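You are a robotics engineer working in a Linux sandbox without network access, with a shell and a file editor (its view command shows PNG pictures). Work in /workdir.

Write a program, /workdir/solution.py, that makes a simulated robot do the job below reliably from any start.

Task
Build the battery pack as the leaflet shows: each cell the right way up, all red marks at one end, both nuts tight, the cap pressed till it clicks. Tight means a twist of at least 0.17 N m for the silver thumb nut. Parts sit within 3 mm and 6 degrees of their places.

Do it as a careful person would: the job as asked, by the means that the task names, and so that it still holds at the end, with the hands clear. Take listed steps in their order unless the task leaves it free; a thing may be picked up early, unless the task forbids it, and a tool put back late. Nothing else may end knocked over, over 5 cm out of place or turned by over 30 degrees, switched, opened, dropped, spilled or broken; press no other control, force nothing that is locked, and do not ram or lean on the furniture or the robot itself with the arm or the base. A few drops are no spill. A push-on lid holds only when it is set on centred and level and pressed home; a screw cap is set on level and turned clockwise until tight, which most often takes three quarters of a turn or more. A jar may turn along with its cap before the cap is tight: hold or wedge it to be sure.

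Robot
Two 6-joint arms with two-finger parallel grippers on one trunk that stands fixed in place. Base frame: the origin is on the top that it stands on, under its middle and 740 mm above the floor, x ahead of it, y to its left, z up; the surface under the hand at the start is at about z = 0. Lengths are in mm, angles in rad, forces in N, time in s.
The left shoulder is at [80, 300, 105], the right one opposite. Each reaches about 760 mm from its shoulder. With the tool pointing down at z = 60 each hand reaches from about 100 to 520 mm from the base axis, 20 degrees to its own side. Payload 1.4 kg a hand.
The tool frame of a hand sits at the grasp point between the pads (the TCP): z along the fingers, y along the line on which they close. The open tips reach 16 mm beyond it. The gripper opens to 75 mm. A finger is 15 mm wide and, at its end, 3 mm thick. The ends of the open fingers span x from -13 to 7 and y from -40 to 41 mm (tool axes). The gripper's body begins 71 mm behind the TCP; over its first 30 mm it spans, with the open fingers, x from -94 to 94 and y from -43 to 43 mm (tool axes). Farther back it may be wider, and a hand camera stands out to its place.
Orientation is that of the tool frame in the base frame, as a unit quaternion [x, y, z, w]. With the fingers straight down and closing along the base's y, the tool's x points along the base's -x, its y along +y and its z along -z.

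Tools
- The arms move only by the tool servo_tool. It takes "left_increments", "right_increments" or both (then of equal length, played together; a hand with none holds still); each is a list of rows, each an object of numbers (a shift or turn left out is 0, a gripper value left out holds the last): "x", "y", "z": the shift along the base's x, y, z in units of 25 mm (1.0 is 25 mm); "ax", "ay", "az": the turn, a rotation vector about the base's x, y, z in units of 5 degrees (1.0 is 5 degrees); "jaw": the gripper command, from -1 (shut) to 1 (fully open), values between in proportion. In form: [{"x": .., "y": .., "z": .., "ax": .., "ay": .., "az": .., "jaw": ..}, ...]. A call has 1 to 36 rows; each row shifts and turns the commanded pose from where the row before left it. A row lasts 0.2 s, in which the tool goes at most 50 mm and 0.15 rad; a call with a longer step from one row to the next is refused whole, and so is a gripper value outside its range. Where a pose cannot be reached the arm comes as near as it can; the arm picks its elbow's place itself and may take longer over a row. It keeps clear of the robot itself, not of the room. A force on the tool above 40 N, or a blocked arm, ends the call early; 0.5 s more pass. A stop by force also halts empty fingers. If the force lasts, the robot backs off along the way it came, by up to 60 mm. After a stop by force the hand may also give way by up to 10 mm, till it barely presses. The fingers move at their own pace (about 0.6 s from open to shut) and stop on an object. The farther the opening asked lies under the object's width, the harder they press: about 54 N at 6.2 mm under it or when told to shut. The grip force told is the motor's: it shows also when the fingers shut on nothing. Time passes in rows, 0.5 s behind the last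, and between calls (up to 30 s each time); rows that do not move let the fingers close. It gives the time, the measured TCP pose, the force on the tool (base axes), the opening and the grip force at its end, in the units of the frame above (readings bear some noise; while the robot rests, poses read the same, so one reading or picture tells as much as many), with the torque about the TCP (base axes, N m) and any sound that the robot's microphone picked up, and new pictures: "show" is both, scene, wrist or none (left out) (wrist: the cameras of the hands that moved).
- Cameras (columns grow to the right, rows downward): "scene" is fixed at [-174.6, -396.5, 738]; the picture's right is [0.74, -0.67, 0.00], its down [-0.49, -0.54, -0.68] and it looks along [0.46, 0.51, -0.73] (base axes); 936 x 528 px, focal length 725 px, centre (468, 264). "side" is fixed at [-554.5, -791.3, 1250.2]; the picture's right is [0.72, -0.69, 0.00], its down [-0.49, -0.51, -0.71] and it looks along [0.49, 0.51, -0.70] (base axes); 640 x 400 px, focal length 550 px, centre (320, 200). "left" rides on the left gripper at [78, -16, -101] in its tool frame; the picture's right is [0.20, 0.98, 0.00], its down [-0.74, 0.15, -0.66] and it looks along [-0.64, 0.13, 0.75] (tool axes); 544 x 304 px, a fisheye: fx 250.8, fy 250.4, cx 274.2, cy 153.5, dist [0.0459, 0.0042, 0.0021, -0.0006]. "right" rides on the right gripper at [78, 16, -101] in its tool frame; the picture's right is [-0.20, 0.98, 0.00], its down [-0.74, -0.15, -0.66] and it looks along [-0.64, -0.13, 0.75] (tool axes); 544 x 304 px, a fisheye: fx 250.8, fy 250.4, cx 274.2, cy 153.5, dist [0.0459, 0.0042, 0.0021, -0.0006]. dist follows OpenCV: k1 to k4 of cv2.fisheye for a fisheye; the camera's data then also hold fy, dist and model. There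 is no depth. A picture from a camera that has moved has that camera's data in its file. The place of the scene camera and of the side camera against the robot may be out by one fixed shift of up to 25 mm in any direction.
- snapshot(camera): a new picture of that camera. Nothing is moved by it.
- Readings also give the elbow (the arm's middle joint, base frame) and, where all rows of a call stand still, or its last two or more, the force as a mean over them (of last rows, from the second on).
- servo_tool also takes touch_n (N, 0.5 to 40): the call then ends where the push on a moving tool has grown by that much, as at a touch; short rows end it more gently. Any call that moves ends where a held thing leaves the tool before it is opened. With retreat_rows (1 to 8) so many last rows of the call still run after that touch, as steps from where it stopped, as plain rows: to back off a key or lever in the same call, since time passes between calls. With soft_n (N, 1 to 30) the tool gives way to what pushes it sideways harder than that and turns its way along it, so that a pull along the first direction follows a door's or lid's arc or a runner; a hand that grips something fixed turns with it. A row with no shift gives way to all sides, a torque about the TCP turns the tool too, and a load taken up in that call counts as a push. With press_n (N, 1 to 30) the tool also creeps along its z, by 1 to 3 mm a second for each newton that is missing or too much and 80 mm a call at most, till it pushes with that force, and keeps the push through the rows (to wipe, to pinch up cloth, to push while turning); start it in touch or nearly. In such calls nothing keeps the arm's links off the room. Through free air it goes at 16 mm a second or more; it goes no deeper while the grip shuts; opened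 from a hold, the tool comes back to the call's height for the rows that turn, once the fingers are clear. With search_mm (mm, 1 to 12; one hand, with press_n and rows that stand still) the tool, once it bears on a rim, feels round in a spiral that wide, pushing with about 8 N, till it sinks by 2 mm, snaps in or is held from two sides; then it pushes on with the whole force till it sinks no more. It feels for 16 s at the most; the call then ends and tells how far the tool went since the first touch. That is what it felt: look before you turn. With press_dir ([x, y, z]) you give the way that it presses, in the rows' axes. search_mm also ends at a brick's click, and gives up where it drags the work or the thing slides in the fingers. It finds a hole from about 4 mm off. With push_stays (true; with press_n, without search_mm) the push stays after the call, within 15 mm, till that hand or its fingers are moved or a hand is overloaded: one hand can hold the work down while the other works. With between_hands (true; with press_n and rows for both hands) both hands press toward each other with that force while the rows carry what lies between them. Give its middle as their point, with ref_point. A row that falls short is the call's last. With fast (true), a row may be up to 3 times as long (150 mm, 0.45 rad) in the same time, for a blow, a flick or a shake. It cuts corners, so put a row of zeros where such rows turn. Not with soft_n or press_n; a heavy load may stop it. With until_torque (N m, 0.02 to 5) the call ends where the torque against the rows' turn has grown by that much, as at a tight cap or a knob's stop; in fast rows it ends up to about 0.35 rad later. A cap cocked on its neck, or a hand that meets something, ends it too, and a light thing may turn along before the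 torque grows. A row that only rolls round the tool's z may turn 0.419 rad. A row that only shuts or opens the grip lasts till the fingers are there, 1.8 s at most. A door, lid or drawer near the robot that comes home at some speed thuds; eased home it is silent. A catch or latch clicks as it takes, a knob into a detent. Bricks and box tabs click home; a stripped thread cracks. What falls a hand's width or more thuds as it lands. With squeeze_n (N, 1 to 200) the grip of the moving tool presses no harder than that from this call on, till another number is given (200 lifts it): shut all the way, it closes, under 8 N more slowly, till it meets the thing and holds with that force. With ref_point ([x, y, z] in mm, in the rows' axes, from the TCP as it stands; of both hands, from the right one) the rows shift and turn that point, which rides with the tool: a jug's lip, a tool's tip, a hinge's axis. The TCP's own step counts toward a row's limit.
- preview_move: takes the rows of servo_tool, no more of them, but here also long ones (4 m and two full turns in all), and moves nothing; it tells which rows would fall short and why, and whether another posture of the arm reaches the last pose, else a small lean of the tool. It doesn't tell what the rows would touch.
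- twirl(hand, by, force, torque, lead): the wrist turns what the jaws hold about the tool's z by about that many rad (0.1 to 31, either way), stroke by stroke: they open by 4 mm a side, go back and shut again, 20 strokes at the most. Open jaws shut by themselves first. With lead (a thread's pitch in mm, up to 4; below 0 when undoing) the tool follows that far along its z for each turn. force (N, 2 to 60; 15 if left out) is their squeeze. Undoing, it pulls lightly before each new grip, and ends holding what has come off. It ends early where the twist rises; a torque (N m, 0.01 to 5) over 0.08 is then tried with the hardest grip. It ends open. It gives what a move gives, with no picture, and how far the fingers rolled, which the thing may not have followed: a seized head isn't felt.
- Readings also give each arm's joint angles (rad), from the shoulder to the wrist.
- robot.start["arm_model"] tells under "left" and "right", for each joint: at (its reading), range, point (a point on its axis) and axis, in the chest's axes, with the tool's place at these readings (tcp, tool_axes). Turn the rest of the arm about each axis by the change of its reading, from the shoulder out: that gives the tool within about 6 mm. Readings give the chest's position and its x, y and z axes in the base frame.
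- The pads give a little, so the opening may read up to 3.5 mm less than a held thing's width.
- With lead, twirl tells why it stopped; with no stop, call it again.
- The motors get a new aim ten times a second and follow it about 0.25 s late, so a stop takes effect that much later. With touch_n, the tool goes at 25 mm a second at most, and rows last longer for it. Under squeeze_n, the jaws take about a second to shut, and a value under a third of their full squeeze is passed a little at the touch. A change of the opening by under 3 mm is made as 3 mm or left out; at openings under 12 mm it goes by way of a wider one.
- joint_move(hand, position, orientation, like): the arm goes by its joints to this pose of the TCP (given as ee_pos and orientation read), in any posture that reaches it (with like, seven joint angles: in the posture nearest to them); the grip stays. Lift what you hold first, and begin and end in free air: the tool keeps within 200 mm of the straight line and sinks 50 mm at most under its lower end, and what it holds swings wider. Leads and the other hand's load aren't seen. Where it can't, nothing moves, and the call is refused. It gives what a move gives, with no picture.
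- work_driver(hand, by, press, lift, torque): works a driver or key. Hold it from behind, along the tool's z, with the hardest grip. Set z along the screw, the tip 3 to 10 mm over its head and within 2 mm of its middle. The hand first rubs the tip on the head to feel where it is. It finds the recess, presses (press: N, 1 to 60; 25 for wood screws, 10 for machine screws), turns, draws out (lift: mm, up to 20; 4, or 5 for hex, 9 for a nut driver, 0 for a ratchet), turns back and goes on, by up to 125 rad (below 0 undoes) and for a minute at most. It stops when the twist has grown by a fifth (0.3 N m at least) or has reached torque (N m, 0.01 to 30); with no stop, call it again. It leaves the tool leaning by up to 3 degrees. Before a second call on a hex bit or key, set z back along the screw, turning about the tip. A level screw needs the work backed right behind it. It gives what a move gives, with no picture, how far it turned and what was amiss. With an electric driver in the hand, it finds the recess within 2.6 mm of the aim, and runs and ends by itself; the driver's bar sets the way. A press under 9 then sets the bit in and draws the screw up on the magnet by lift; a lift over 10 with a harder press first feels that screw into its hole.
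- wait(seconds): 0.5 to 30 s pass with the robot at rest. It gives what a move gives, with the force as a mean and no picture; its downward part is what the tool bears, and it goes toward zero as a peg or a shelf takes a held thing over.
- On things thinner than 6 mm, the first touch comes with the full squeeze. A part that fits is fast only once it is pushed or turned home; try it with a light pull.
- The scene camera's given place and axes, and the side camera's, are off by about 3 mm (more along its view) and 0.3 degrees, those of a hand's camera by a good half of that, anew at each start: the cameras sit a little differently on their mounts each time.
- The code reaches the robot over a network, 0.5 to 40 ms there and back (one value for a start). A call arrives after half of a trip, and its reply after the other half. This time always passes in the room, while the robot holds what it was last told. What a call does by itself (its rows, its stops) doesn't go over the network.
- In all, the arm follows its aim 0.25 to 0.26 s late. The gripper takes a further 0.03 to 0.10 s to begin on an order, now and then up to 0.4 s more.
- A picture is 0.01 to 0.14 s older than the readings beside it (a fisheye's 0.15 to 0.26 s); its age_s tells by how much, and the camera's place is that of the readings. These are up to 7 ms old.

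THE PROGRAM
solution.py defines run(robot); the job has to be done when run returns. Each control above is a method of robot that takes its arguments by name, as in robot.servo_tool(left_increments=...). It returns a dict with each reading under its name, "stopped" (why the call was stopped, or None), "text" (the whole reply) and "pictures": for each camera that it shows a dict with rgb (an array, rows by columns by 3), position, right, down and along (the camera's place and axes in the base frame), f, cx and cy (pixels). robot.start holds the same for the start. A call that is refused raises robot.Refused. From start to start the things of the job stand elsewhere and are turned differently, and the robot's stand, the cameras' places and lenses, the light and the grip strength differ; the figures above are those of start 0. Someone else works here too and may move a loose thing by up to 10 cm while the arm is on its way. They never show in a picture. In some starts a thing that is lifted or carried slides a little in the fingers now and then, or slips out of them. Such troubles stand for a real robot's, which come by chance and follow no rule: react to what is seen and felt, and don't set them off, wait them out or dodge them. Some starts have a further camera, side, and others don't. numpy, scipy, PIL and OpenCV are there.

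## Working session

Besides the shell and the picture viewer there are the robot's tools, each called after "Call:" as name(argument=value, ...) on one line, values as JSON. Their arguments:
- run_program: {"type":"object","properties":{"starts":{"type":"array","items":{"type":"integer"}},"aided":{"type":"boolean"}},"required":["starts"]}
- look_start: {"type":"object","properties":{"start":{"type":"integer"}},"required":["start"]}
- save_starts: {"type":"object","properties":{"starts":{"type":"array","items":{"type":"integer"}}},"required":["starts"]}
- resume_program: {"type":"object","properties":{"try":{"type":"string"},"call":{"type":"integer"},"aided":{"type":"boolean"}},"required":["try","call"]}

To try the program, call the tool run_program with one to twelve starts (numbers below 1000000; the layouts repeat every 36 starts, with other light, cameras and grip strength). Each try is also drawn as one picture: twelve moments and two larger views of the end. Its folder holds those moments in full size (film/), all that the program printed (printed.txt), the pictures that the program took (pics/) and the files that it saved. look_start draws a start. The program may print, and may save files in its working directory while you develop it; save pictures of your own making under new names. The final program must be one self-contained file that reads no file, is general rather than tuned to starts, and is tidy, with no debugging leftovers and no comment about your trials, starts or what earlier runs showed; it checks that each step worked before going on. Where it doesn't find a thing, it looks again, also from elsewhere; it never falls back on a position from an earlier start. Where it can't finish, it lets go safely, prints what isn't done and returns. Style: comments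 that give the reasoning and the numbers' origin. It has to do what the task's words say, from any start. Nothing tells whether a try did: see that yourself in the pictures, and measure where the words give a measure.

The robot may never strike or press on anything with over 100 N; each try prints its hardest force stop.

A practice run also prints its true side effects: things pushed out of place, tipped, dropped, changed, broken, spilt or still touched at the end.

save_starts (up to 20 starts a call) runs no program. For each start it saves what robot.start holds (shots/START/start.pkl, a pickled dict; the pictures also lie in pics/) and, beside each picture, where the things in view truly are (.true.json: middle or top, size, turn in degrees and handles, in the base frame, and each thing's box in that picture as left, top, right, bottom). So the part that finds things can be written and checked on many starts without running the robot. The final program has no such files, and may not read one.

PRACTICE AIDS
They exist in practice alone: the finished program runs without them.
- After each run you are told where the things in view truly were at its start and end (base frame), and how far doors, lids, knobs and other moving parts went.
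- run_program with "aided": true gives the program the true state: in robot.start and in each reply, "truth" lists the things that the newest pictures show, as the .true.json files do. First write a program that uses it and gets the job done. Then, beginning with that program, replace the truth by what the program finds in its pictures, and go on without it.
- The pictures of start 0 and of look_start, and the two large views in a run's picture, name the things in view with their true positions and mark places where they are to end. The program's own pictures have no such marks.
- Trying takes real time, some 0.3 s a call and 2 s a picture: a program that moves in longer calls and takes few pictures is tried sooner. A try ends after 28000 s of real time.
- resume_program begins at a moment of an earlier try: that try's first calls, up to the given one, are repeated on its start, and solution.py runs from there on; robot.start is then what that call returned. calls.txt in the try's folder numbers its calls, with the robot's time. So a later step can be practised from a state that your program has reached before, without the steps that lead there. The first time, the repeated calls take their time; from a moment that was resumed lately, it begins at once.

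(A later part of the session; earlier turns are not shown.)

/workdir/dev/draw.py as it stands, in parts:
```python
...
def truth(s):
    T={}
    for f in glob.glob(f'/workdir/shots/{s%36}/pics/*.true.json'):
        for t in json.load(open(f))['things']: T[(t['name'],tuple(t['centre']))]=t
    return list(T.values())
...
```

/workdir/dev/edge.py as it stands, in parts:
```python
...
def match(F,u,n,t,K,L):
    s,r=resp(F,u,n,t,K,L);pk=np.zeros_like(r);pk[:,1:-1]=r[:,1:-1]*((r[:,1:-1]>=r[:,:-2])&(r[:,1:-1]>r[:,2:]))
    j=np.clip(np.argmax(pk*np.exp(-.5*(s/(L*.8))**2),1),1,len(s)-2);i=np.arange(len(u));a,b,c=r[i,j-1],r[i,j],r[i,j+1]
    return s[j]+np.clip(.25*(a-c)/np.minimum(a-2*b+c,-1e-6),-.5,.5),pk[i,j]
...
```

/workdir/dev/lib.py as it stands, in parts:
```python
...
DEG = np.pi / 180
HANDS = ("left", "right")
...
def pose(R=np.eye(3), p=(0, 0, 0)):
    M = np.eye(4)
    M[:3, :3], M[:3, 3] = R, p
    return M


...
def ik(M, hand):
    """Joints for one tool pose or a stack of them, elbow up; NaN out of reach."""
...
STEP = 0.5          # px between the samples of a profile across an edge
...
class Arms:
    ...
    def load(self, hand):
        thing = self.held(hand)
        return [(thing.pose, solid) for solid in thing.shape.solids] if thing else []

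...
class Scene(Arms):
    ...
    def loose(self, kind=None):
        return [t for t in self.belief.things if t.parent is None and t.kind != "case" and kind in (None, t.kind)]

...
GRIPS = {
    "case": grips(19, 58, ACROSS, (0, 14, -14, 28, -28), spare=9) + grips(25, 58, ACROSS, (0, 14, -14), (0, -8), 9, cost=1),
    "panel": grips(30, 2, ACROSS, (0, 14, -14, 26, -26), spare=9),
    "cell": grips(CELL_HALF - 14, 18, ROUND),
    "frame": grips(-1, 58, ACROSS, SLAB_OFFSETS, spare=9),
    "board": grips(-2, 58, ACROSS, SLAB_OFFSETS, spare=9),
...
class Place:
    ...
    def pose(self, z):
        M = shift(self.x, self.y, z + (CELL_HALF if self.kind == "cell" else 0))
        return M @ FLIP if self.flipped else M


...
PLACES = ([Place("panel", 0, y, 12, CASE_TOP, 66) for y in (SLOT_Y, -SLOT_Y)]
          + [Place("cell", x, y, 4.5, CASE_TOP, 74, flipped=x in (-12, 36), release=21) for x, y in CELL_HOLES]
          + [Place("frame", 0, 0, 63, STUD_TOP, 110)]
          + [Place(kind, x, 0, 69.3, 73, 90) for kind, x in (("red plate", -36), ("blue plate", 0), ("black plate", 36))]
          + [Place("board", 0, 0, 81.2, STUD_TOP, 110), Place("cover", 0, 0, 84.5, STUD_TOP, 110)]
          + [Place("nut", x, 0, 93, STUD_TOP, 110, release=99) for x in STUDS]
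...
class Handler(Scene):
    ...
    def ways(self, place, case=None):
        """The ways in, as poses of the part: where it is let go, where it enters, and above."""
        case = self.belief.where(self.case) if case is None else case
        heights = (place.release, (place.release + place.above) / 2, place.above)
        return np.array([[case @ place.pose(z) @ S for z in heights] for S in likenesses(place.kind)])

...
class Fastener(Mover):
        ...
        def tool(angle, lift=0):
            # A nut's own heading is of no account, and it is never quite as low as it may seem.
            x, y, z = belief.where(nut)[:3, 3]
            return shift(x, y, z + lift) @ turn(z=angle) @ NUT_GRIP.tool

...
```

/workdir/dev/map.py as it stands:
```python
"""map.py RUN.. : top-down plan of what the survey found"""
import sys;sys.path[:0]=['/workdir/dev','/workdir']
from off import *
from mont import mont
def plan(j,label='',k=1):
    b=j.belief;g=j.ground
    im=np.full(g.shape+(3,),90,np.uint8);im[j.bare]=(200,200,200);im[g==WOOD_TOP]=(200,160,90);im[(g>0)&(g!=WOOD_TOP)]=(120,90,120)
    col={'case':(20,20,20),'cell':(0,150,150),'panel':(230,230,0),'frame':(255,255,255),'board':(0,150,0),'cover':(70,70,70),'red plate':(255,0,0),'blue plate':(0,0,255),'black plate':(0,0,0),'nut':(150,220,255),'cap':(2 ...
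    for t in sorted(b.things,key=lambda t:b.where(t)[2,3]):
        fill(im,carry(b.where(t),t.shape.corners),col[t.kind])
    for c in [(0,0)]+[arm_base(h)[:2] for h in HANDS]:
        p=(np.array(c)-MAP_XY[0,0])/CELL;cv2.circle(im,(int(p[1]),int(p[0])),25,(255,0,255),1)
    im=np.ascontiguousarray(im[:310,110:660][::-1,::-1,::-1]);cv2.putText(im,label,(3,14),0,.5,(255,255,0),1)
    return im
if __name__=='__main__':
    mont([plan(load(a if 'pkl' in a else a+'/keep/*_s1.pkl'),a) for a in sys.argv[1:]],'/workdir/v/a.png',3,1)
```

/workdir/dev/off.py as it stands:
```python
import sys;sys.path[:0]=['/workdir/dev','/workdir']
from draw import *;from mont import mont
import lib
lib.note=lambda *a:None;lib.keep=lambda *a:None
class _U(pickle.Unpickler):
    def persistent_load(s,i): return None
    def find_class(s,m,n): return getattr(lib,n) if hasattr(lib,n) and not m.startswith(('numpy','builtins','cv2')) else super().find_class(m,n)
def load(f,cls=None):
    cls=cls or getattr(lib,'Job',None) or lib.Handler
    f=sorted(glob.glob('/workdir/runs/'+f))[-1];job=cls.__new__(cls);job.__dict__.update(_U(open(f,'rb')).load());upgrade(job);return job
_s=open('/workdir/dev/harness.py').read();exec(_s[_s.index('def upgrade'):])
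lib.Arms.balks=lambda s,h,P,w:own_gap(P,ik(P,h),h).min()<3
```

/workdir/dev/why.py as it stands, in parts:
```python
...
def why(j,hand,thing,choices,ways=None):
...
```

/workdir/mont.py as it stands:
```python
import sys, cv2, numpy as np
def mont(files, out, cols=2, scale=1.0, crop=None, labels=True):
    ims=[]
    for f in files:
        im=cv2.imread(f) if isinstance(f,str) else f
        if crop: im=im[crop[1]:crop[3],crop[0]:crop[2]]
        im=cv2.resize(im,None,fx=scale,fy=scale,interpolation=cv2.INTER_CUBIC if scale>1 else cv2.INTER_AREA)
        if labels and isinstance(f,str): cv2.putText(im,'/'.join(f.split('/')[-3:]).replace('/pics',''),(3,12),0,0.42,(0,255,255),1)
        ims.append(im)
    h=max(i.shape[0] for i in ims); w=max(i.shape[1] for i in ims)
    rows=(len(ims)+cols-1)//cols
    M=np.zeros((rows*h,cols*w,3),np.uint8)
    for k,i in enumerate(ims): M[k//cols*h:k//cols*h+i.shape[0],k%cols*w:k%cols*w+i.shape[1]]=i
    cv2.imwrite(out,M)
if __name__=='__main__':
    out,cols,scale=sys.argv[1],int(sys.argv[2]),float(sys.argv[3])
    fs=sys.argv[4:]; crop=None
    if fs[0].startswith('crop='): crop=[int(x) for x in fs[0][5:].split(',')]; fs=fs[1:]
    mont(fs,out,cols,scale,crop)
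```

View /workdir/v/a.png

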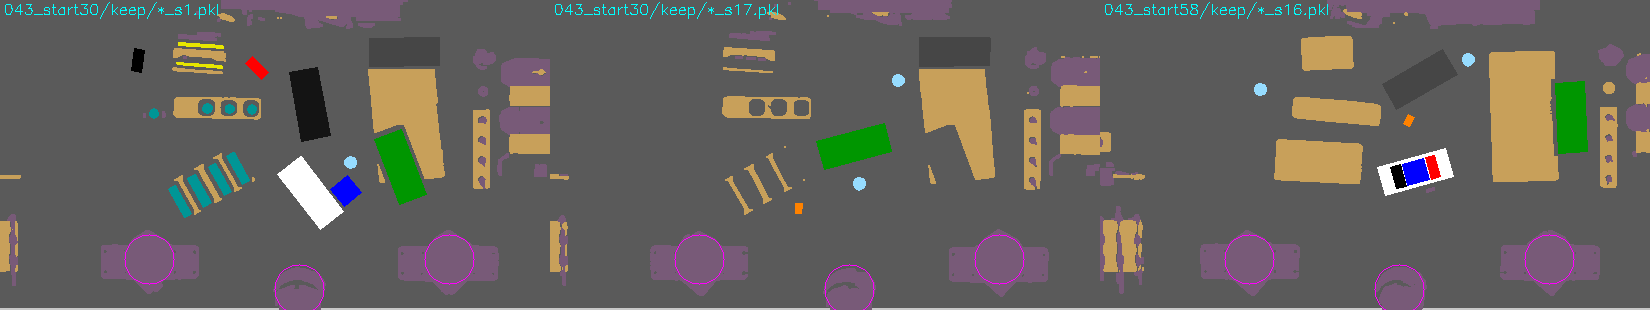

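```bash
cd /workdir && sed -i 's/im\[j.bare\]/im[j.bare>0]/' dev/map.py && cat > dev/ev.sh <<'EOF'
#!/bin/bash
# ev.sh RUN [from-step] : only the events
awk -v a="STEP ${2:-0} " 'index($0,a){p=1} p' runs/$1/trace.txt | grep -E "^ +# (FAILED|relocate|set down|plan|STEP|site|show|pack|width|grip miss|touch|seated False|found (${F:-none}))|stopped" | sed 's/^ *# //;s/attempt>//;s/fit>//;s/bring>//;s/fetch>//;s/ put in the//;s/ of the case//' | cut -c1-${W:-110} | head -${N:-60} | tr '\n' ';'; echo
EOF
chmod +x dev/ev.sh; F=board W=200 dev/ev.sh 043_start58 14; ./py - <<'EOF'
import sys;sys.path[:0]=['/workdir/dev','/workdir']
from why import *
j=load('043_start30/keep/*_s17.pkl');t=j.loose('cover')[0];print(t.pose.round(2),j.ways(PLACES[-4]).shape)
for h in HANDS: why(j,h,t,GRIPS['cover'],j.ways(PLACES[-4]))
M=t.pose
for g in GRIPS['cover'][:16]:
    q=ik(M@g.tool,'right');print(round(np.arccos(-g.tool[2,2])/DEG),(M@g.tool)[:3,2].round(2),q.round(2))
print([x for x in truth(30) if 'cover' in x['name']])
EOF
```

```text
STEP 14 blue plate at x 0, y 0;pack 0.94 [0.26 1.04 0.42 0.01 0.   0.  ];found board [ 346. -352.    1.] -176 8 0.62;relocate board right 5.79 pitch 8 [-10.  -0.  15.];grip miss [-2.3 -0.2 -6.5];572 t916.6 seek><genexpr>>put_aside>relocate>take>shut>jaws n2 {'squeeze_n': 200} r[366.9, -345.7, 22.5] F[4, -1, 1] w34.3 stopped in row 1 (right hand): the force on the tool passed its limit at 40 N;width 34.3 of 58;FAILED the fingers missed the board;pack 0.9 [-0.01  0.65  0.14  0.   -0.    0.  ];found board [ 344. -344.    1.] -177 7 0.62;pack 0.9 [ 0.45  0.57  0.02  0.01 -0.    0.  ];found board [ 344. -344.    1.] -177 7 0.62;plan blue plate left 0.93 pitch 156 [ 0. -8. -9.];grip miss [ 1.6 -0.2  2.2];width 43.2 of 44.0;show [382.  95. 196.] [ 0.2 -1.  -0. ] 0.82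;grip miss [-0.  -0.3  0.4];width 33.0 of 33.4;touch [-0.5  5.2 -0.4];STEP 15 black plate at x 36, y 0;plan black plate left 0.75 pitch 8 [-4.  0. 21.];grip miss [ 1.  -0.1  0.6];width 33.0 of 33.4;touch [-0.5  4.5 -0.2];STEP 16 board at x 0, y 0;plan board right 6.33 pitch 12 [-30.   0.  15.];grip miss [ 0.3  0.3 -6.2];width 0.0 of 58;FAILED the fingers missed the board;plan board right 5.39 pitch 12 [-30.   0.  15.];grip miss [ 1.2 -0.8 -6. ];width 8.7 of 58;FAILED the fingers missed the board;plan board right 6.33 pitch 12 [-30.   0.  15.];grip miss [ 0.4  0.1 -6.2];width 8.7 of 58;FAILED the fingers missed the board;plan board right 5.08 pitch 12 [-30.   0.  15.];grip miss [ 0.5  0.2 -5.8];width 0.0 of 58;FAILED the fingers missed the board;plan board right 6.25 pitch 24 [-19.   0.  16.];grip miss [ 4.9  0.8 -8.2];width 0.0 of 58;FAILED the fingers missed the board;plan board right 4.99 pitch 12 [-44.   0.  15.];grip miss [ 0.6 -0.3 -4.2];width 0.0 of 58;FAILED the fingers missed the board;
[[   0.01    0.92    0.39  473.96]
 [  -1.     -0.01    0.04 -210.97]
 [   0.04   -0.39    0.92   12.4 ]
 [   0.      0.      0.      1.  ]] (1, 3, 4, 4)
left
  0
  of
  112
right
  0
  of
  112
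0 [-0.39 -0.04 -0.92] [0.11  nan  nan  nan 0.   1.68]
8 [-0.39 -0.18 -0.9 ] [ 0.16   nan   nan   nan -0.11  1.73]
16 [-0.38 -0.31 -0.87] [ 0.21   nan   nan   nan -0.23  1.78]
24 [-0.36 -0.44 -0.82] [ 0.26   nan   nan   nan -0.34  1.84]
32 [-0.33 -0.56 -0.76] [ 0.31   nan   nan   nan -0.45  1.9 ]
42 [-0.29 -0.7  -0.66] [ 0.37   nan   nan   nan -0.58  1.99]
12 [-0.39  0.17 -0.91] [ 0.03  1.15 -1.02  1.84  0.18  1.61]
24 [-0.36  0.37 -0.85] [-0.04  1.08 -0.83  1.73  0.36  1.54]
0 [-0.39 -0.04 -0.92] [ 0.28   nan   nan   nan  0.07 -1.31]
8 [-0.39  0.1  -0.91] [ 0.23   nan   nan   nan  0.19 -1.35]
16 [-0.38  0.24 -0.89] [ 0.18   nan   nan   nan  0.31 -1.39]
24 [-0.36  0.37 -0.85] [ 0.12   nan   nan   nan  0.43 -1.44]
32 [-0.34  0.5  -0.8 ] [ 0.07   nan   nan   nan  0.55 -1.48]
42 [-0.3   0.64 -0.71] [ 0.01  1.13 -0.97  1.81  0.7  -1.55]
12 [-0.38 -0.25 -0.89] [ 0.35   nan   nan   nan -0.1  -1.24]
24 [-0.36 -0.44 -0.82] [ 0.41   nan   nan   nan -0.26 -1.17]
[]
```

```bash
cd /workdir && ./py - <<'EOF'
import sys,re,glob,collections;sys.path[:0]=['/workdir/dev','/workdir']
import numpy as np
D=collections.defaultdict(list)
for run in glob.glob('/workdir/runs/04[23]_start*'):
    k=None
    L=open(run+'/trace.txt').read().split('\n')
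    for i,l in enumerate(L):
        m=re.match(r'\s+# (plan|relocate) (.*?) (left|right)',l)
        if m: k=m[2]
        if 'grip miss' in l and 'hold' not in L[i+1]:
            z=float(l.split('[')[1].strip(' ]').split()[-1]);ok='FAILED' not in L[i+3]
            D[k if 'hand_over' not in L[i+1] else 'ho'].append((z,ok))
for k,v in D.items(): print(k,len(v),[f'{z}{"" if ok else "!"}' for z,ok in sorted(v)[:12]],'max',max(v)[0])
from draw import *
print([ (t['name'],t['centre'],t['size']) for t in truth(22) if 'tray' in t['name'] or 'rack' in t['name'] or 'stand' in t['name'] or 'cradle' in t['name']])
EOF
grep -n "fit.* board" runs/043_start58/trace.txt | cut -c1-70 | head -8; grep -n "fit.* r cover" runs/043_start30/trace.txt | head -2
```

```text
nut 58 ['-2.1', '-1.4', '-1.3', '-1.2', '-1.2', '-1.2', '-1.1', '-1.1', '-1.1', '-1.1', '-1.0', '-1.0'] max 1.0
case 22 ['-1.4', '-1.3', '-1.1', '-1.0', '-1.0', '-0.9', '-0.8', '-0.7', '-0.6', '-0.5', '-0.4', '-0.4'] max 1.3
panel 47 ['-1.3', '-1.3', '-1.1', '-1.0', '-1.0', '-1.0', '-0.9', '-0.9', '-0.8', '-0.8', '-0.7', '-0.7'] max 1.4
cell 189 ['-5.1', '-1.4', '-1.3', '-1.3', '-1.2', '-1.2', '-1.2', '-1.2', '-1.2', '-1.2', '-1.1', '-1.1'] max 1.2
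ho 98 ['-1.1', '-0.9', '-0.8', '-0.7', '-0.7', '-0.7', '-0.7', '-0.7', '-0.6', '-0.6', '-0.6', '-0.6'] max 1.3
frame 23 ['-1.1', '-1.0', '-1.0', '-0.8', '-0.7', '-0.6', '-0.5', '-0.4', '-0.4', '-0.3', '-0.3', '-0.2'] max 0.7
red plate 25 ['-1.3', '-1.3', '-1.3', '-1.0', '-0.9', '-0.9', '-0.9', '-0.8', '-0.8', '-0.8', '-0.5', '-0.4'] max 1.1
blue plate 22 ['-9.9!', '-1.2', '-0.9', '-0.5', '-0.3', '-0.3', '-0.1', '0.0', '0.0', '0.0', '0.1', '0.1'] max 3.0
black plate 23 ['-4.0', '-1.3', '-1.0', '-1.0', '-0.9', '-0.7', '-0.5', '-0.5', '-0.4', '-0.3', '-0.2', '-0.2'] max 1.2
board 36 ['-8.2!', '-6.5!', '-6.2!', '-6.2!', '-6.0!', '-5.8!', '-4.2!', '-1.8', '-1.7', '-1.7', '-1.6', '-1.6'] max 0.6
cover 31 ['-1.2', '-1.2', '-1.2', '-1.1', '-1.0', '-1.0', '-0.9', '-0.9', '-0.8', '-0.7', '-0.7', '-0.6'] max 1.6
cap 25 ['-1.7', '-1.3', '-1.3', '-1.0', '-0.8', '-0.8', '-0.6', '-0.4', '-0.4', '-0.4', '-0.3', '-0.3'] max 1.2
[]
945:   # fit195 r board q0.87 n146 ok d[-0.7, 0.1, 0.9] [1.9, 0.8, 0.0
948:   # fit196 r board q0.81 n148 ok d[0.2, -0.6, 0.1] [0.1, 0.0, 0.1
1217:   # fit237 r board q0.82 n146 ok d[-0.2, -1.2, 2.0] [0.9, 0.4, 0
1220:   # fit238 r board q0.82 n145 ok d[-0.0, 0.5, 0.1] [0.1, -0.0, -
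1237:   # fit239 r board q0.80 n144 ok d[1.4, -6.0, -0.4] [-0.4, -0.0,
1240:   # fit240 r board q0.81 n145 ok d[-0.1, -0.1, -0.0] [-0.1, -0.0
1257:   # fit241 r board q0.82 n141 ok d[-0.3, -13.2, -1.5] [-0.1, 0.0
1260:   # fit242 r board q0.83 n145 ok d[-0.3, -0.4, -0.2] [0.0, -0.0,
```

```bash
cd /workdir && ./py dev/sf.py 043_start58 k=1.5 w=360 h=270 c=3 raw=1 195 237 241 && cp v/a.png v/b.png; grep -n -B12 -A3 "grip miss.*-9.9\]" runs/04[23]_start*/trace.txt | sed 's/attempt>fit>bring>fetch>//' | cut -d/ -f2- | cut -c1-150 | tail -14;  grep -n -B3 -A2 "grip miss.*\(-5.1\|-4.0\|-4. \)\]" runs/04[23]_start*/trace.txt | sed 's/attempt>fit>bring>fetch>//' | cut -d/ -f2- | cut -c1-140 | grep -v start58
```

```text
043_start34/trace.txt-861-   # STEP 14 put in the blue plate at x 0, y 0 of the case
043_start34/trace.txt-862-   # plan blue plate right 3.71 pitch 8 [ 4. -0. 21.]
043_start34/trace.txt-863-495 t817.0 take>close_in>travel n18  r[104.0, 20.2, 70.8] F[1, 2, 0] w47.9  
043_start34/trace.txt-864-496 t817.8 take>close_in>see>look n1 {'show': 'wrist'} r[103.8, 20.1, 70.8] F[0, 0, 2] w47.9  
043_start34/trace.txt-865-   # fit196 r blue plate q0.79 n86 ok d[2.2, 0.5, 0.1] [0.9, -0.4, 0.1] sd[3.2, 3.3, 4.2]
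043_start34/trace.txt-866-497 t818.7 take>close_in>glide n2  r[104.2, 21.4, 46.8] F[0, 1, 2] w47.9  
043_start34/trace.txt-867-498 t819.4 take>close_in>see>look n1 {'show': 'wrist'} r[104.5, 21.3, 46.9] F[0, 1, 1] w47.9  
043_start34/trace.txt-868-   # fit197 r blue plate q0.81 n83 ok d[0.9, -0.4, 0.7] [0.0, 0.2, -0.2] sd[0.9, 1.0, 1.2]
043_start34/trace.txt-869-499 t820.6 take>close_in>glide n3  r[105.5, 21.1, 36.9] F[0, 0, 1] w47.9  right hand out of reach, approached as far as the 
043_start34/trace.txt-870-500 t821.3 take>close_in>settle n1  r[105.5, 21.1, 36.9] F[0, 0, 0] w47.9  right hand out of reach, approached as far as the
043_start34/trace.txt:871:   # grip miss [-1.1 -1.3 -9.9]
043_start34/trace.txt-872-501 t822.6 take>shut>jaws n2 {'squeeze_n': 200} r[105.2, 20.5, 35.5] F[0, 1, 0] w0.0  
043_start34/trace.txt-873-   # width 0.0 of 33.4
043_start34/trace.txt-874-   # FAILED the fingers missed the blue plate
043_start25/trace.txt-495-310 t531.9 take>close_in>settle n1  r[283.0, -151.4, 31.0] F[-7, 2, 14] w32.0  
043_start25/trace.txt-496-311 t532.6 take>close_in>settle n1  r[282.8, -151.1, 30.5] F[-8, 2, 18] w32.2  
043_start25/trace.txt-497-312 t533.3 take>close_in>settle n1  r[282.9, -151.1, 30.3] F[-10, 5, 21] w32.2  
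043_start25/trace.txt:498:   # grip miss [ 1.3 -0.1 -5.1]
043_start25/trace.txt-499-313 t534.4 take>shut>jaws n2 {'squeeze_n': 200} r[284.3, -154.5, 29.7] F[-8, 0, 19] w16.8  
043_start25/trace.txt-500-   # width 16.8 of 18
--
043_start32/trace.txt-830-484 t742.1 take>close_in>settle n1  l[557.1, 161.4, 22.9] F[0, 0, -2] w47.8  
043_start32/trace.txt-831-485 t742.9 take>close_in>settle n1  l[557.9, 160.7, 26.9] F[-10, 0, -2] w47.8  
043_start32/trace.txt-832-486 t743.6 take>close_in>settle n1  l[561.3, 161.8, 30.0] F[7, 0, 1] w47.8  
043_start32/trace.txt:833:   # grip miss [-2.6  2.5 -4. ]
043_start32/trace.txt-834-487 t744.7 take>shut>jaws n2 {'squeeze_n': 200} l[560.3, 161.3, 29.5] F[-3, -1, 0] w32.7  
043_start32/trace.txt-835-   # width 32.7 of 33.4
```

View /workdir/v/b.png

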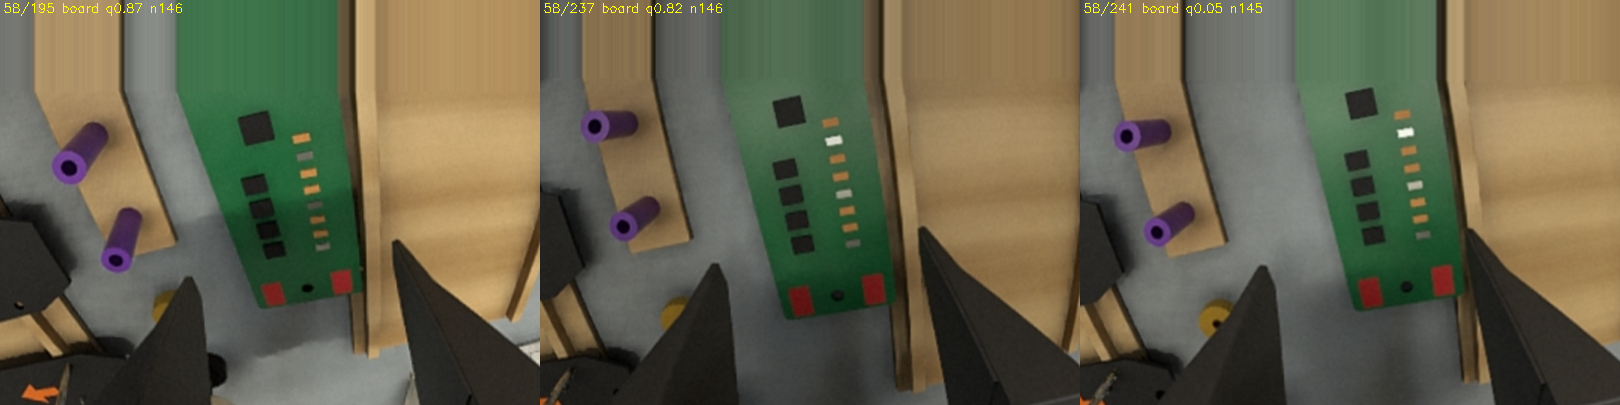

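```bash
cd /workdir && for r in 25 29; do grep -B2 "slipped" runs/043_start$r/trace.txt | grep "left the tool" | sed 's/attempt>fit>//;s/bring>//;s/fetch>//' | cut -c1-140; done; echo; for r in 29 30 31 34; do grep -B6 "FAILED.*not where" runs/043_start$r/trace.txt | grep "fit[0-9]\|FAILED" | sed 's/ sd\[.*//;s/^ *# //' | cut -c1-80 | tr '\n' ';'; echo; done; echo; grep -B5 -A1 "was refused" runs/043_start28/trace.txt | sed 's/attempt>//' | cut -c1-170; echo; for r in 29 33; do awk '/STEP 18/{p=1} p' runs/043_start$r/trace.txt | grep "# \(STEP\|touch\|lower\|FAILED\|plan\|seated\)" | sed 's/^ *# //;s/lower //;s/ put in the//;s/  */ /g' | head -75 | tr '\n' ';' | cut -c1-2300; echo; echo; done
```

```text
175 t263.3 take>withdraw>glide n4  l[200.9, 398.7, 78.3] F[-1, -2, -2] w0.0 stopped in row 4 (left hand): the held thing left the tool; the 
219 t346.0 hand_over>travel n20  l[215.5, 397.0, 124.5] F[1, 1, 0] w0.0 stopped in row 5 (left hand): the held thing left the tool; the comm
270 t443.2 hand_over>take>shut>jaws n2 {'squeeze_n': 200} r[368.6, -82.4, 266.4] F[-2, 1, 3] w17.0 stopped in row 1 (left hand): the held th
354 t606.0 take>withdraw>glide n4  l[245.1, 325.0, 75.2] F[1, 1, -2] w0.0 stopped in row 4 (left hand): the held thing left the tool; the co
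163 t227.6 take>withdraw>glide n4  l[185.7, 178.8, 71.6] F[1, 1, -2] w0.0 stopped in row 4 (left hand): the held thing left the tool; the co

fit120 r cell q0.91 n11 BAD d[-0.2, -1.0, 0.3] [-0.1, -0.0, -0.1];fit121 r cell q0.00 n0 BAD d[0.0, 0.0, 0.0] [0.0, 0.0, 0.0];FAILED the cell is not where it was;fit123 r cell q0.84 n12 BAD d[-0.1, -1.5, 0.5] [-0.0, -0.1, -0.2];fit124 r cell q0.00 n0 BAD d[0.0, 0.0, 0.0] [0.0, 0.0, 0.0];FAILED the cell is not where it was;fit193 l blue plate q0.00 n85 BAD d[-0.0, 0.0, 0.0] [-0.0, 0.0, 0.0];fit194 l blue plate q0.00 n85 BAD d[-0.0, 0.0, 0.0] [-0.0, -0.0, -0.0];FAILED the blue plate is not where it was;
fit0 l frame q0.04 n130 BAD d[0.0, -1.7, 0.3] [-0.2, -0.1, 0.1];fit1 l frame q0.02 n138 BAD d[-0.1, -0.1, -0.1] [-0.0, -0.0, 0.0];FAILED the frame is not where it was;
fit191 l cover q0.10 n185 BAD d[-0.2, -1.7, -0.5] [-0.4, -0.0, 0.1];fit192 l cover q0.19 n159 BAD d[0.7, -4.1, 0.4] [0.2, -0.8, 2.8];FAILED the cover is not where it was;
fit141 r frame q0.03 n131 BAD d[-0.8, -0.7, -0.7] [-0.2, 0.1, 0.0];fit142 r frame q0.02 n137 BAD d[-0.1, 0.6, 0.1] [0.1, 0.0, -0.0];FAILED the frame is not where it was;

873 t1421.0 run_down>screw>sweep n36 {'until_torque': 0.3} r[229.9, -39.1, 114.7] F[3, 4, 2] w22.1  
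874 t1428.8 run_down>screw>sweep n36 {'until_torque': 0.3} r[225.6, -37.8, 115.0] F[1, 3, 2] w22.1  
875 t1439.4 run_down>screw>sweep n30 {'until_torque': 0.3} r[224.5, -34.5, 112.7] F[-1, 0, 0] w22.1  
   # stroke 229 None [-0.04, -0.04, 0.29] 93.1
876 t1440.5 run_down>screw>jaws n2  r[225.1, -34.2, 111.8] F[0, 0, 0] w35.3  
   # FAILED servo_tool was refused: row 1 steps farther than a row can; nothing moved
877 t1441.7 back_off>jaws n2  l[265.8, 85.6, 37.0] F[-1, 1, 0] w69.4  

STEP 18 nut at x -60, y 0 of the case;plan nut left 0.07 pitch 8 [ 3. 2. 20.];99 [-4.7 -0.5 2.5];touch [-4.5 -0.9 -0.5];99 [-0.4 1.8 -0.5];seated True [-0.4 0.7 0.6] [-1. -0.6 0. ];STEP 19 run the first nut down;STEP 20 nut at x 60, y 0 of the case;plan nut right 0.07 pitch 8 [ 3. -2. 20.];99 [-2.5 -3.4 2.3];touch [-2.1 -3.7 -0.5];99 [-1.2 0.8 3.1];99 [-0.3 0.9 2.9];99 [-0.6 -0. 2.9];99 [0.3 1.2 3.1];99 [ 0.5 -0.6 3.1];99 [1.1 0.1 3. ];99 [ 0.9 -1.2 3.1];99 [ 0.4 -1.7 3. ];99 [-1.1 0.2 3.3];99 [-0.6 -1.5 2.7];99 [1.2 0.7 3.1];99 [ 0.3 -0.3 3. ];99 [-1.9 0.4 2.8];99 [-1.7 -1.8 3.2];99 [-1. -1. 2.9];99 [ 1.8 -0.5 3. ];99 [-0.8 1.8 3. ];99 [-0.1 0.2 2.9];99 [1.7 2.2 3.2];99 [0.2 2. 3.1];99 [2.3 1.6 3.3];99 [-1.1 -1.4 2.9];99 [-2.1 -0.2 2.9];99 [ 3. -0.1 2.8];FAILED the nut does not go in;plan nut right 0.09 pitch 8 [-4. -1. 20.];99 [-4.9 -1.2 4.2];touch [-4.9 -0.9 -0.4];99 [-0.8 0.4 0.3];seated True [-0.2 0.7 0.6] [-1.2 -1.3 -0. ];STEP 21 tighten the second nut;STEP 22 tighten the first nut;STEP 23 cap at x -12, y 0 of the case;plan cap right 1.73 pitch 8 [ 0. 4. 21.];98 [-1.3 5.9 2.4];touch [-1.4 5.2 -0.5];100 [-0.1 -0. -0.5];seated True [-0. 0.3 0.3] [0.5 0.4 0.2];


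STEP 18 nut at x -60, y 0 of the case;plan nut right 0.11 pitch 8 [-3. 2. 20.];99 [-2.7 -3.2 1.9];touch [-2.4 -3.5 -0.5];99 [0.6 0.4 3.6];99 [-0.6 -0.1 3.2];99 [0.1 0.1 3.2];99 [-0.1 -0.6 3.1];99 [-1.4 0.7 0.1];seated True [-0.3 0.4 0.6] [-1.3 -0.7 0. ];STEP 19 run the first nut down;STEP 20 nut at x 60, y 0 of the case;plan nut right 0.07 pitch 8 [ 3. -3. 20.];99 [ 1.8 -5.2 1.4];touch [ 2.8 -4.9 -0.6];99 [-1.5 0.8 3.2];99 [0.3 0.9 2.9];99 [-0.9 0.1 3.3];99 [ 1. -0.8 3. ];99 [ 0.1 -0.9 3.2];99 [ 1. -0.6 3. ];99 [-0.3 0.7 2.8];99 [-1. -1.3 3.1];99 [-0.1 0.9 2.8];99 [ 2.1 -0.5 3. ];99 [ 0.3 -1.3 2.8];99 [1. 0.4 2.8];99 [-1. 0.2 2.6];99 [ 0.2 -0.6 2.6];99 [1.1 1. 2.7];99 [-1.7 1.8 2.6];99 [-2.2 -1.4 2.6];99 [1.2 1.3 3. ];99 [-0.1 2.4 2.8];99 [-2.3 -0.7 2.7];99 [-1.5 -3.2 2.9];99 [ 0.6 -2.4 2.6];99 [-0.9 -0. 2.7];99 [ 0.1 -2.9 2.7];FAILED the nut does not go in;plan nut right 0.13 pitch 0 [ 1. -0. 19.];99 [ 3. -2.9 4.2];touch [ 2.9 -3.1 -0.4];99 [-0.8 -0. 3.5];99 [-0.3 0.2 3.7];99 [0.4 0.4 3.5];99 [ 0.3 -0.6 3.3];99 [1.5 0.2 3.5];99 [-0.8 2.2 3.6];99 [-1.7 -1.3 3.3];99 [0.2 1.8 3.4];99 [-0.3 -0.3 3.7];99 [-0.4 -1.4 3.4];99 [ 0.8 -0.5 3.5];99 [-1.3 1.7 3.4];99 [1.9 1.1 3.4];99 [-1.3 0.9 3.5];99 [ 2.8 -1.7 3.6];99 [0.4 1.4 3.3];99 [ 1.1 -0.5 3.7];99 [-1.8 0.3 3.6];99 [ 1.1 -2.5 3.3];99 [ 0.7 -1.2 3.3];99 [-2.2 -0.3 3.7];99 [-0.7 -0.4 3.4];99 [-1.7 -1.8 3.2];99 [-0.4 -1.3 3.3];FAILED the nut does not go in;plan nut right 0.21 pitch 0 [ 1. 1. 19.];99 [-5.7 1.8 4. ];touch [-5.6 2. -0.4];99 [-0.4 0.1 0.3];seated True [-0.2 0.2 -0.3] [-0.8 -0.8 -0. ];STEP 21 tighten the second nut;STEP 22 tighten the first nut;
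```

```bash
cd /workdir && wc -l src/*.py && cat src/87_table.py
```

```text
   194 src/10_geometry.py
    81 src/20_solids.py
   143 src/30_views.py
   211 src/35_shapes.py
   125 src/40_fit.py
   191 src/45_belief.py
   278 src/50_survey.py
   269 src/60_motion.py
   164 src/70_scene.py
   187 src/80_plan.py
   242 src/85_handle.py
   188 src/87_table.py
   117 src/88_fasten.py
    75 src/90_job.py
  2465 total
# ------------------------------------------------------ moving things about

SITES = range(166, 400, 12), range(-132, 133, 12), range(0, 360, 15)      # x, y and heading of the pack
FEET = np.array([(-40, 0)] + [arm_base(hand)[:2] for hand in HANDS])        # the robot's own parts


class Mover(Handler):
    """Sets things down elsewhere on the table, and gets the part for a place into a hand."""

    def spots(self, thing, xs, ys, headings, but=()):
        """Poses on the bare table that leave room round a thing, and a price for having little."""
        free, own = self.bare.copy(), self.belief.family(thing)
        outlines = [(t, carry(self.belief.where(t), t.shape.corners)) for t in self.belief.things if t not in own]
        for other, corners in outlines + list(self.raised.items()):
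            if other not in but:
                fill(free, corners, 0)
        room = cv2.distanceTransform(free, cv2.DIST_L2, 5) * CELL
        poses = np.array([shift(x, y) for x, y in grid(xs, ys)])[:, None] @ [turn(z=a * DEG) for a in headings]
        poses, low, high = poses.reshape(-1, 4, 4), thing.shape.corners.min(0), thing.shape.corners.max(0)
        plan = grid(np.linspace(low[0], high[0], 11), np.linspace(low[1], high[1], 5), (0,), (1,))
        cells = ((poses @ plan.T)[:, :2].transpose(0, 2, 1) - MAP_XY[0, 0]) / CELL
        margins = sample(room, cells[..., ::-1]).min(1)
        return poses[margins > 9], 3 * ramp(margins[margins > 9], 45, 9) ** 2

    def relocate(self, thing, poses, prices, bound=np.inf):
        """Carries a thing to the best of some poses on the table, if that costs less than a bound."""
        best = bound, None, None, None
        for hand in () if not len(poses) else [thing.parent] if thing.parent else HANDS:
            planner, M = Planner(self, hand, thing), self.belief.where(thing)
            cost, grip = 0, Grip(inv(thing.pose), self.width(hand), 0, 0)
            far = np.linalg.norm(poses[:, :2, 3] - arm_base(hand)[:2], axis=1)
            few = np.argsort(prices + (strain(poses @ grip.tool, hand) if thing.parent else 20 * ramp(far, 440, 520)))[:400]
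            ways = np.stack([shift(z=z) @ poses[few] for z in (1, 16, LIFT)], 1)
            if not thing.parent:
                cost, grip = planner.carry(grips_on(thing.kind, M), M, ways, best[0], prices=prices[few])
            way = planner.put_down(grip, ways, prices=prices[few])[1] if grip else None
            best = best if way is None else (cost, hand, grip, poses[few[way]])
        cost, hand, grip, spot = best
        if grip:
            note('relocate', thing.kind, hand, round(cost, 2), 'pitch', round(np.arccos(-grip.tool[2, 2]) / DEG), grip.tool[:3, 3].round())
            self.park(OTHER[hand])
            if not thing.parent:
                self.take(hand, thing, grip)
            self.set_down(hand, spot)
        return grip is not None

    def set_down(self, hand, M):
        belief, thing = self.belief, self.held(hand)
        note('set down', M[:3, 3], round(heading(M) / DEG))
        self.travel(hand, shift(z=LIFT) @ M @ inv(thing.pose))
        self.see(hand, thing)
        self.glide(hand, shift(z=12) @ M @ inv(thing.pose), 50)
        self.glide(hand, shift(z=-1.5) @ M @ inv(thing.pose), 20)
        note('height', belief.where(thing)[2, 3].round(1))
        self.jaws(hand, self.grasps[hand] + 12)
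        belief.hand_to(thing, None, spread(2.5, 2.5, 3, 3, 3, 2))
        belief.rest(thing, M[2, 3], 0.2, 0.1)
        self.withdraw(hand, LIFT)
        self.see(hand, thing)

    def put_aside(self, thing, site=None):
        """Sets a part down well clear of the pack, or of its future site, where it can later be put in from."""
        site = self.belief.where(self.case) if site is None else site
        poses, prices = self.spots(thing, range(100, 461, 20), range(-400, 601, 20), range(0, 360, 30))
        moved = np.linalg.norm((poses - self.belief.where(thing))[:, :2, 3], axis=1)
        room = footprint_gap(site, poses[:, None, :2, 3]) - thing.shape.solids[0].radius
        prices += 3 * ramp(np.linalg.norm(poses[:, None, :2, 3] - FEET, axis=2), 220, 130).sum(1)
        prices += moved / 300 + 6 * ramp(moved, 130, 40) * (thing.parent is None) + 12 * ramp(room, 70, 0) ** 2
        taken = [t.place for t in self.seated()]
        ways = self.ways(next(p for p in PLACES if p.kind == thing.kind and p not in taken), site)
        onward = np.full(len(poses), 6.0)
        for hand, grip in itertools.product(HANDS, GRIPS[thing.kind]):
            cost = grip.cost + strain(ways @ grip.tool, hand).max(1).min()
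            if cost < onward.min() + 0.7:
                onward = np.minimum(onward, cost + strain(poses @ grip.tool, hand))
        return self.relocate(thing, poses, prices + onward)

    def shut_in(self, thing, site):
        """Whether a part would be hard to get at with the pack built at a site, all else being gone."""
        belief, M = self.belief, self.belief.where(thing)
        if footprint_gap(site, M[None, :2, 3]) > 130:
            return False
        real, costs = (belief.things, self.ground), []
        belief.things, self.ground = [thing], self.ground.copy()
        for top in (0, 66 if thing.kind in ("cell", "panel") else STUD_TOP):
            fill(self.ground, carry(site, SHAPES["case"].corners), top)
            costs.append(min(Planner(self, hand, thing).carry(grips_on(thing.kind, M), M)[0] for hand in HANDS))
        belief.things, self.ground = real
        return costs[1] > costs[0] + 3

    def site_case(self):
        """Moves the case to a site that suits the arms better, after the flat parts that would be in its way."""
        if self.case.parent is None:
            now, things = site_cost(self.belief.where(self.case)), self.loose()
            flat = [t for t in things if t.kind not in ("cell", "panel")]
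            poses, prices = self.spots(self.case, *SITES, flat)
            gaps = np.array([footprint_gap(poses, carry(self.belief.where(t), t.shape.skin[::13])) for t in things])
            needs = np.array([[30.0 * (t in flat)] for t in things])       # how much room each part needs
            dues = np.array([6 if t not in flat else 3.5 if t in self.raised else 2 if t.kind in SLABS else 0.8
                             for t in things])
            prices += site_cost(poses)
            for _ in range(12):
                totals = prices + dues @ (gaps < needs)
                note('site', round(now, 1), len(prices) and round(totals.min(), 1))
                if not (totals < now - 1).any():
                    return
                best = totals.argmin()
                site = poses[best]
                cramped = [i for i, t in enumerate(things) if gaps[i, best] >= needs[i] and self.shut_in(t, site)]
                if not cramped:
                    break
                needs[cramped, 0] = gaps[cramped, best] + 10
            for thing, close in zip(things, gaps[:, best] < needs[:, 0]):
                upper = self.uppermost(thing)
                if close and thing in flat and self.put_aside(upper, site) and upper in self.raised:
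                    self.survey()
                    return self.site_case()
        poses, prices = self.spots(self.case, *SITES)
        if self.case.parent is None:
            prices += 4 * ramp(np.linalg.norm(poses[:, :2, 3] - site[:2, 3], axis=1), 0, 60)
        self.relocate(self.case, poses, prices + site_cost(poses), np.inf if self.case.parent else now + 2)

    def make_room(self, thing):
        """Moves a flat neighbour, or else the pack, away from a part that no hand can get at."""
        at = self.belief.where(thing)[None, :2, 3]
        gaps = {t: np.linalg.norm(carry(self.belief.where(t), t.shape.skin)[:, :2] - at, axis=1).min()
                for t in self.loose() if t is not thing and t.kind not in ("cell", "panel")}
        if self.shut_in(thing, self.belief.where(self.case)) and not self.astray(thing):
            poses, prices = self.spots(self.case, *SITES)
            if self.relocate(self.case, poses, prices + site_cost(poses) + 20 * ramp(footprint_gap(poses, at), 130, 30)):
                return True
        return any(self.put_aside(t) for t in sorted(gaps, key=gaps.get) if gaps[t] < 60)

    def uppermost(self, thing):
        """The part itself, or the one that lies on it."""
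        points = carry(self.belief.where(thing), thing.shape.skin) + 3 * EZ
        for other in self.loose():
            over = [(self.belief.where(other), solid) for solid in other.shape.solids]
            if (other is not thing and other.kind not in ("cell", "panel")
                    and hidden(points[0] + 3000 * EZ, points, over, -1).mean() > 0.01):
                return other
        return thing

    def seek(self, kind):
        """Looks round for a kind of part. If none shows, a slab that lies raised is moved, as it may hide one."""
        self.survey()
        if not self.loose(kind):
            raised = sorted(self.raised, key=lambda t: t.kind != "cover")
            if not any(self.put_aside(self.uppermost(t)) for t in raised):
                self.missing[kind] += 1
            if self.missing[kind] > 4:
                raise Stuck(f"no {kind} is to be seen")

    def fetch(self, place):
        """Takes a part for a place, or does what has to be done before that."""
        things = self.loose(place.kind)
        if not things:
            return self.seek(place.kind)
        things = [t for t in things if self.astray(t)] or things
        cost, hand, thing, grip = self.plan(place, [t for t in things if self.uppermost(t) is t])
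        if grip:
            note('plan', place.kind, hand, round(cost, 2), 'pitch', round(np.arccos(np.clip(-grip.tool[2, 2], -1, 1)) / DEG), grip.tool[:3, 3].round())
            self.park(OTHER[hand])
            self.take(hand, thing, grip)
        elif not (place.kind not in ("cell", "panel") and any(self.put_aside(self.uppermost(t)) for t in things)
                  or self.failures and any(map(self.make_room, things))):
            raise Lost(f"no hand can get at the {place.kind}")

    def bring(self, place):
        """Gets a part for a place into a hand, in a grip that it can be put in with. Returns that hand."""
        for _ in range(9):
            hand = next(filter(self.held, HANDS), None)
            thing = self.held(hand) if hand else None
            fit = thing and thing.kind == place.kind and thing is not self.spoilt and self.way_in(hand, place) is not None
            if thing is None:
                self.fetch(place)
            elif thing.kind == "cell":
                end, need = int(np.sign(inv(thing.pose)[2, 3])), -1 if place.flipped else 1
                if end == need and abs(thing.pose[2, 2]) > 0.7 and fit:
                    return hand
                self.hand_over(hand, -end, self.ways(place) if -end == need else None)
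            elif fit:
                return hand
            elif thing.pose[2, 2] > -0.6:       # it was found fallen over, and is not held from above
                self.hand_over(hand, 1, None if self.failures > 2 else self.ways(place))
            elif not self.put_aside(thing):
                break
        raise Stuck(f"no {place.kind} could be brought")
```

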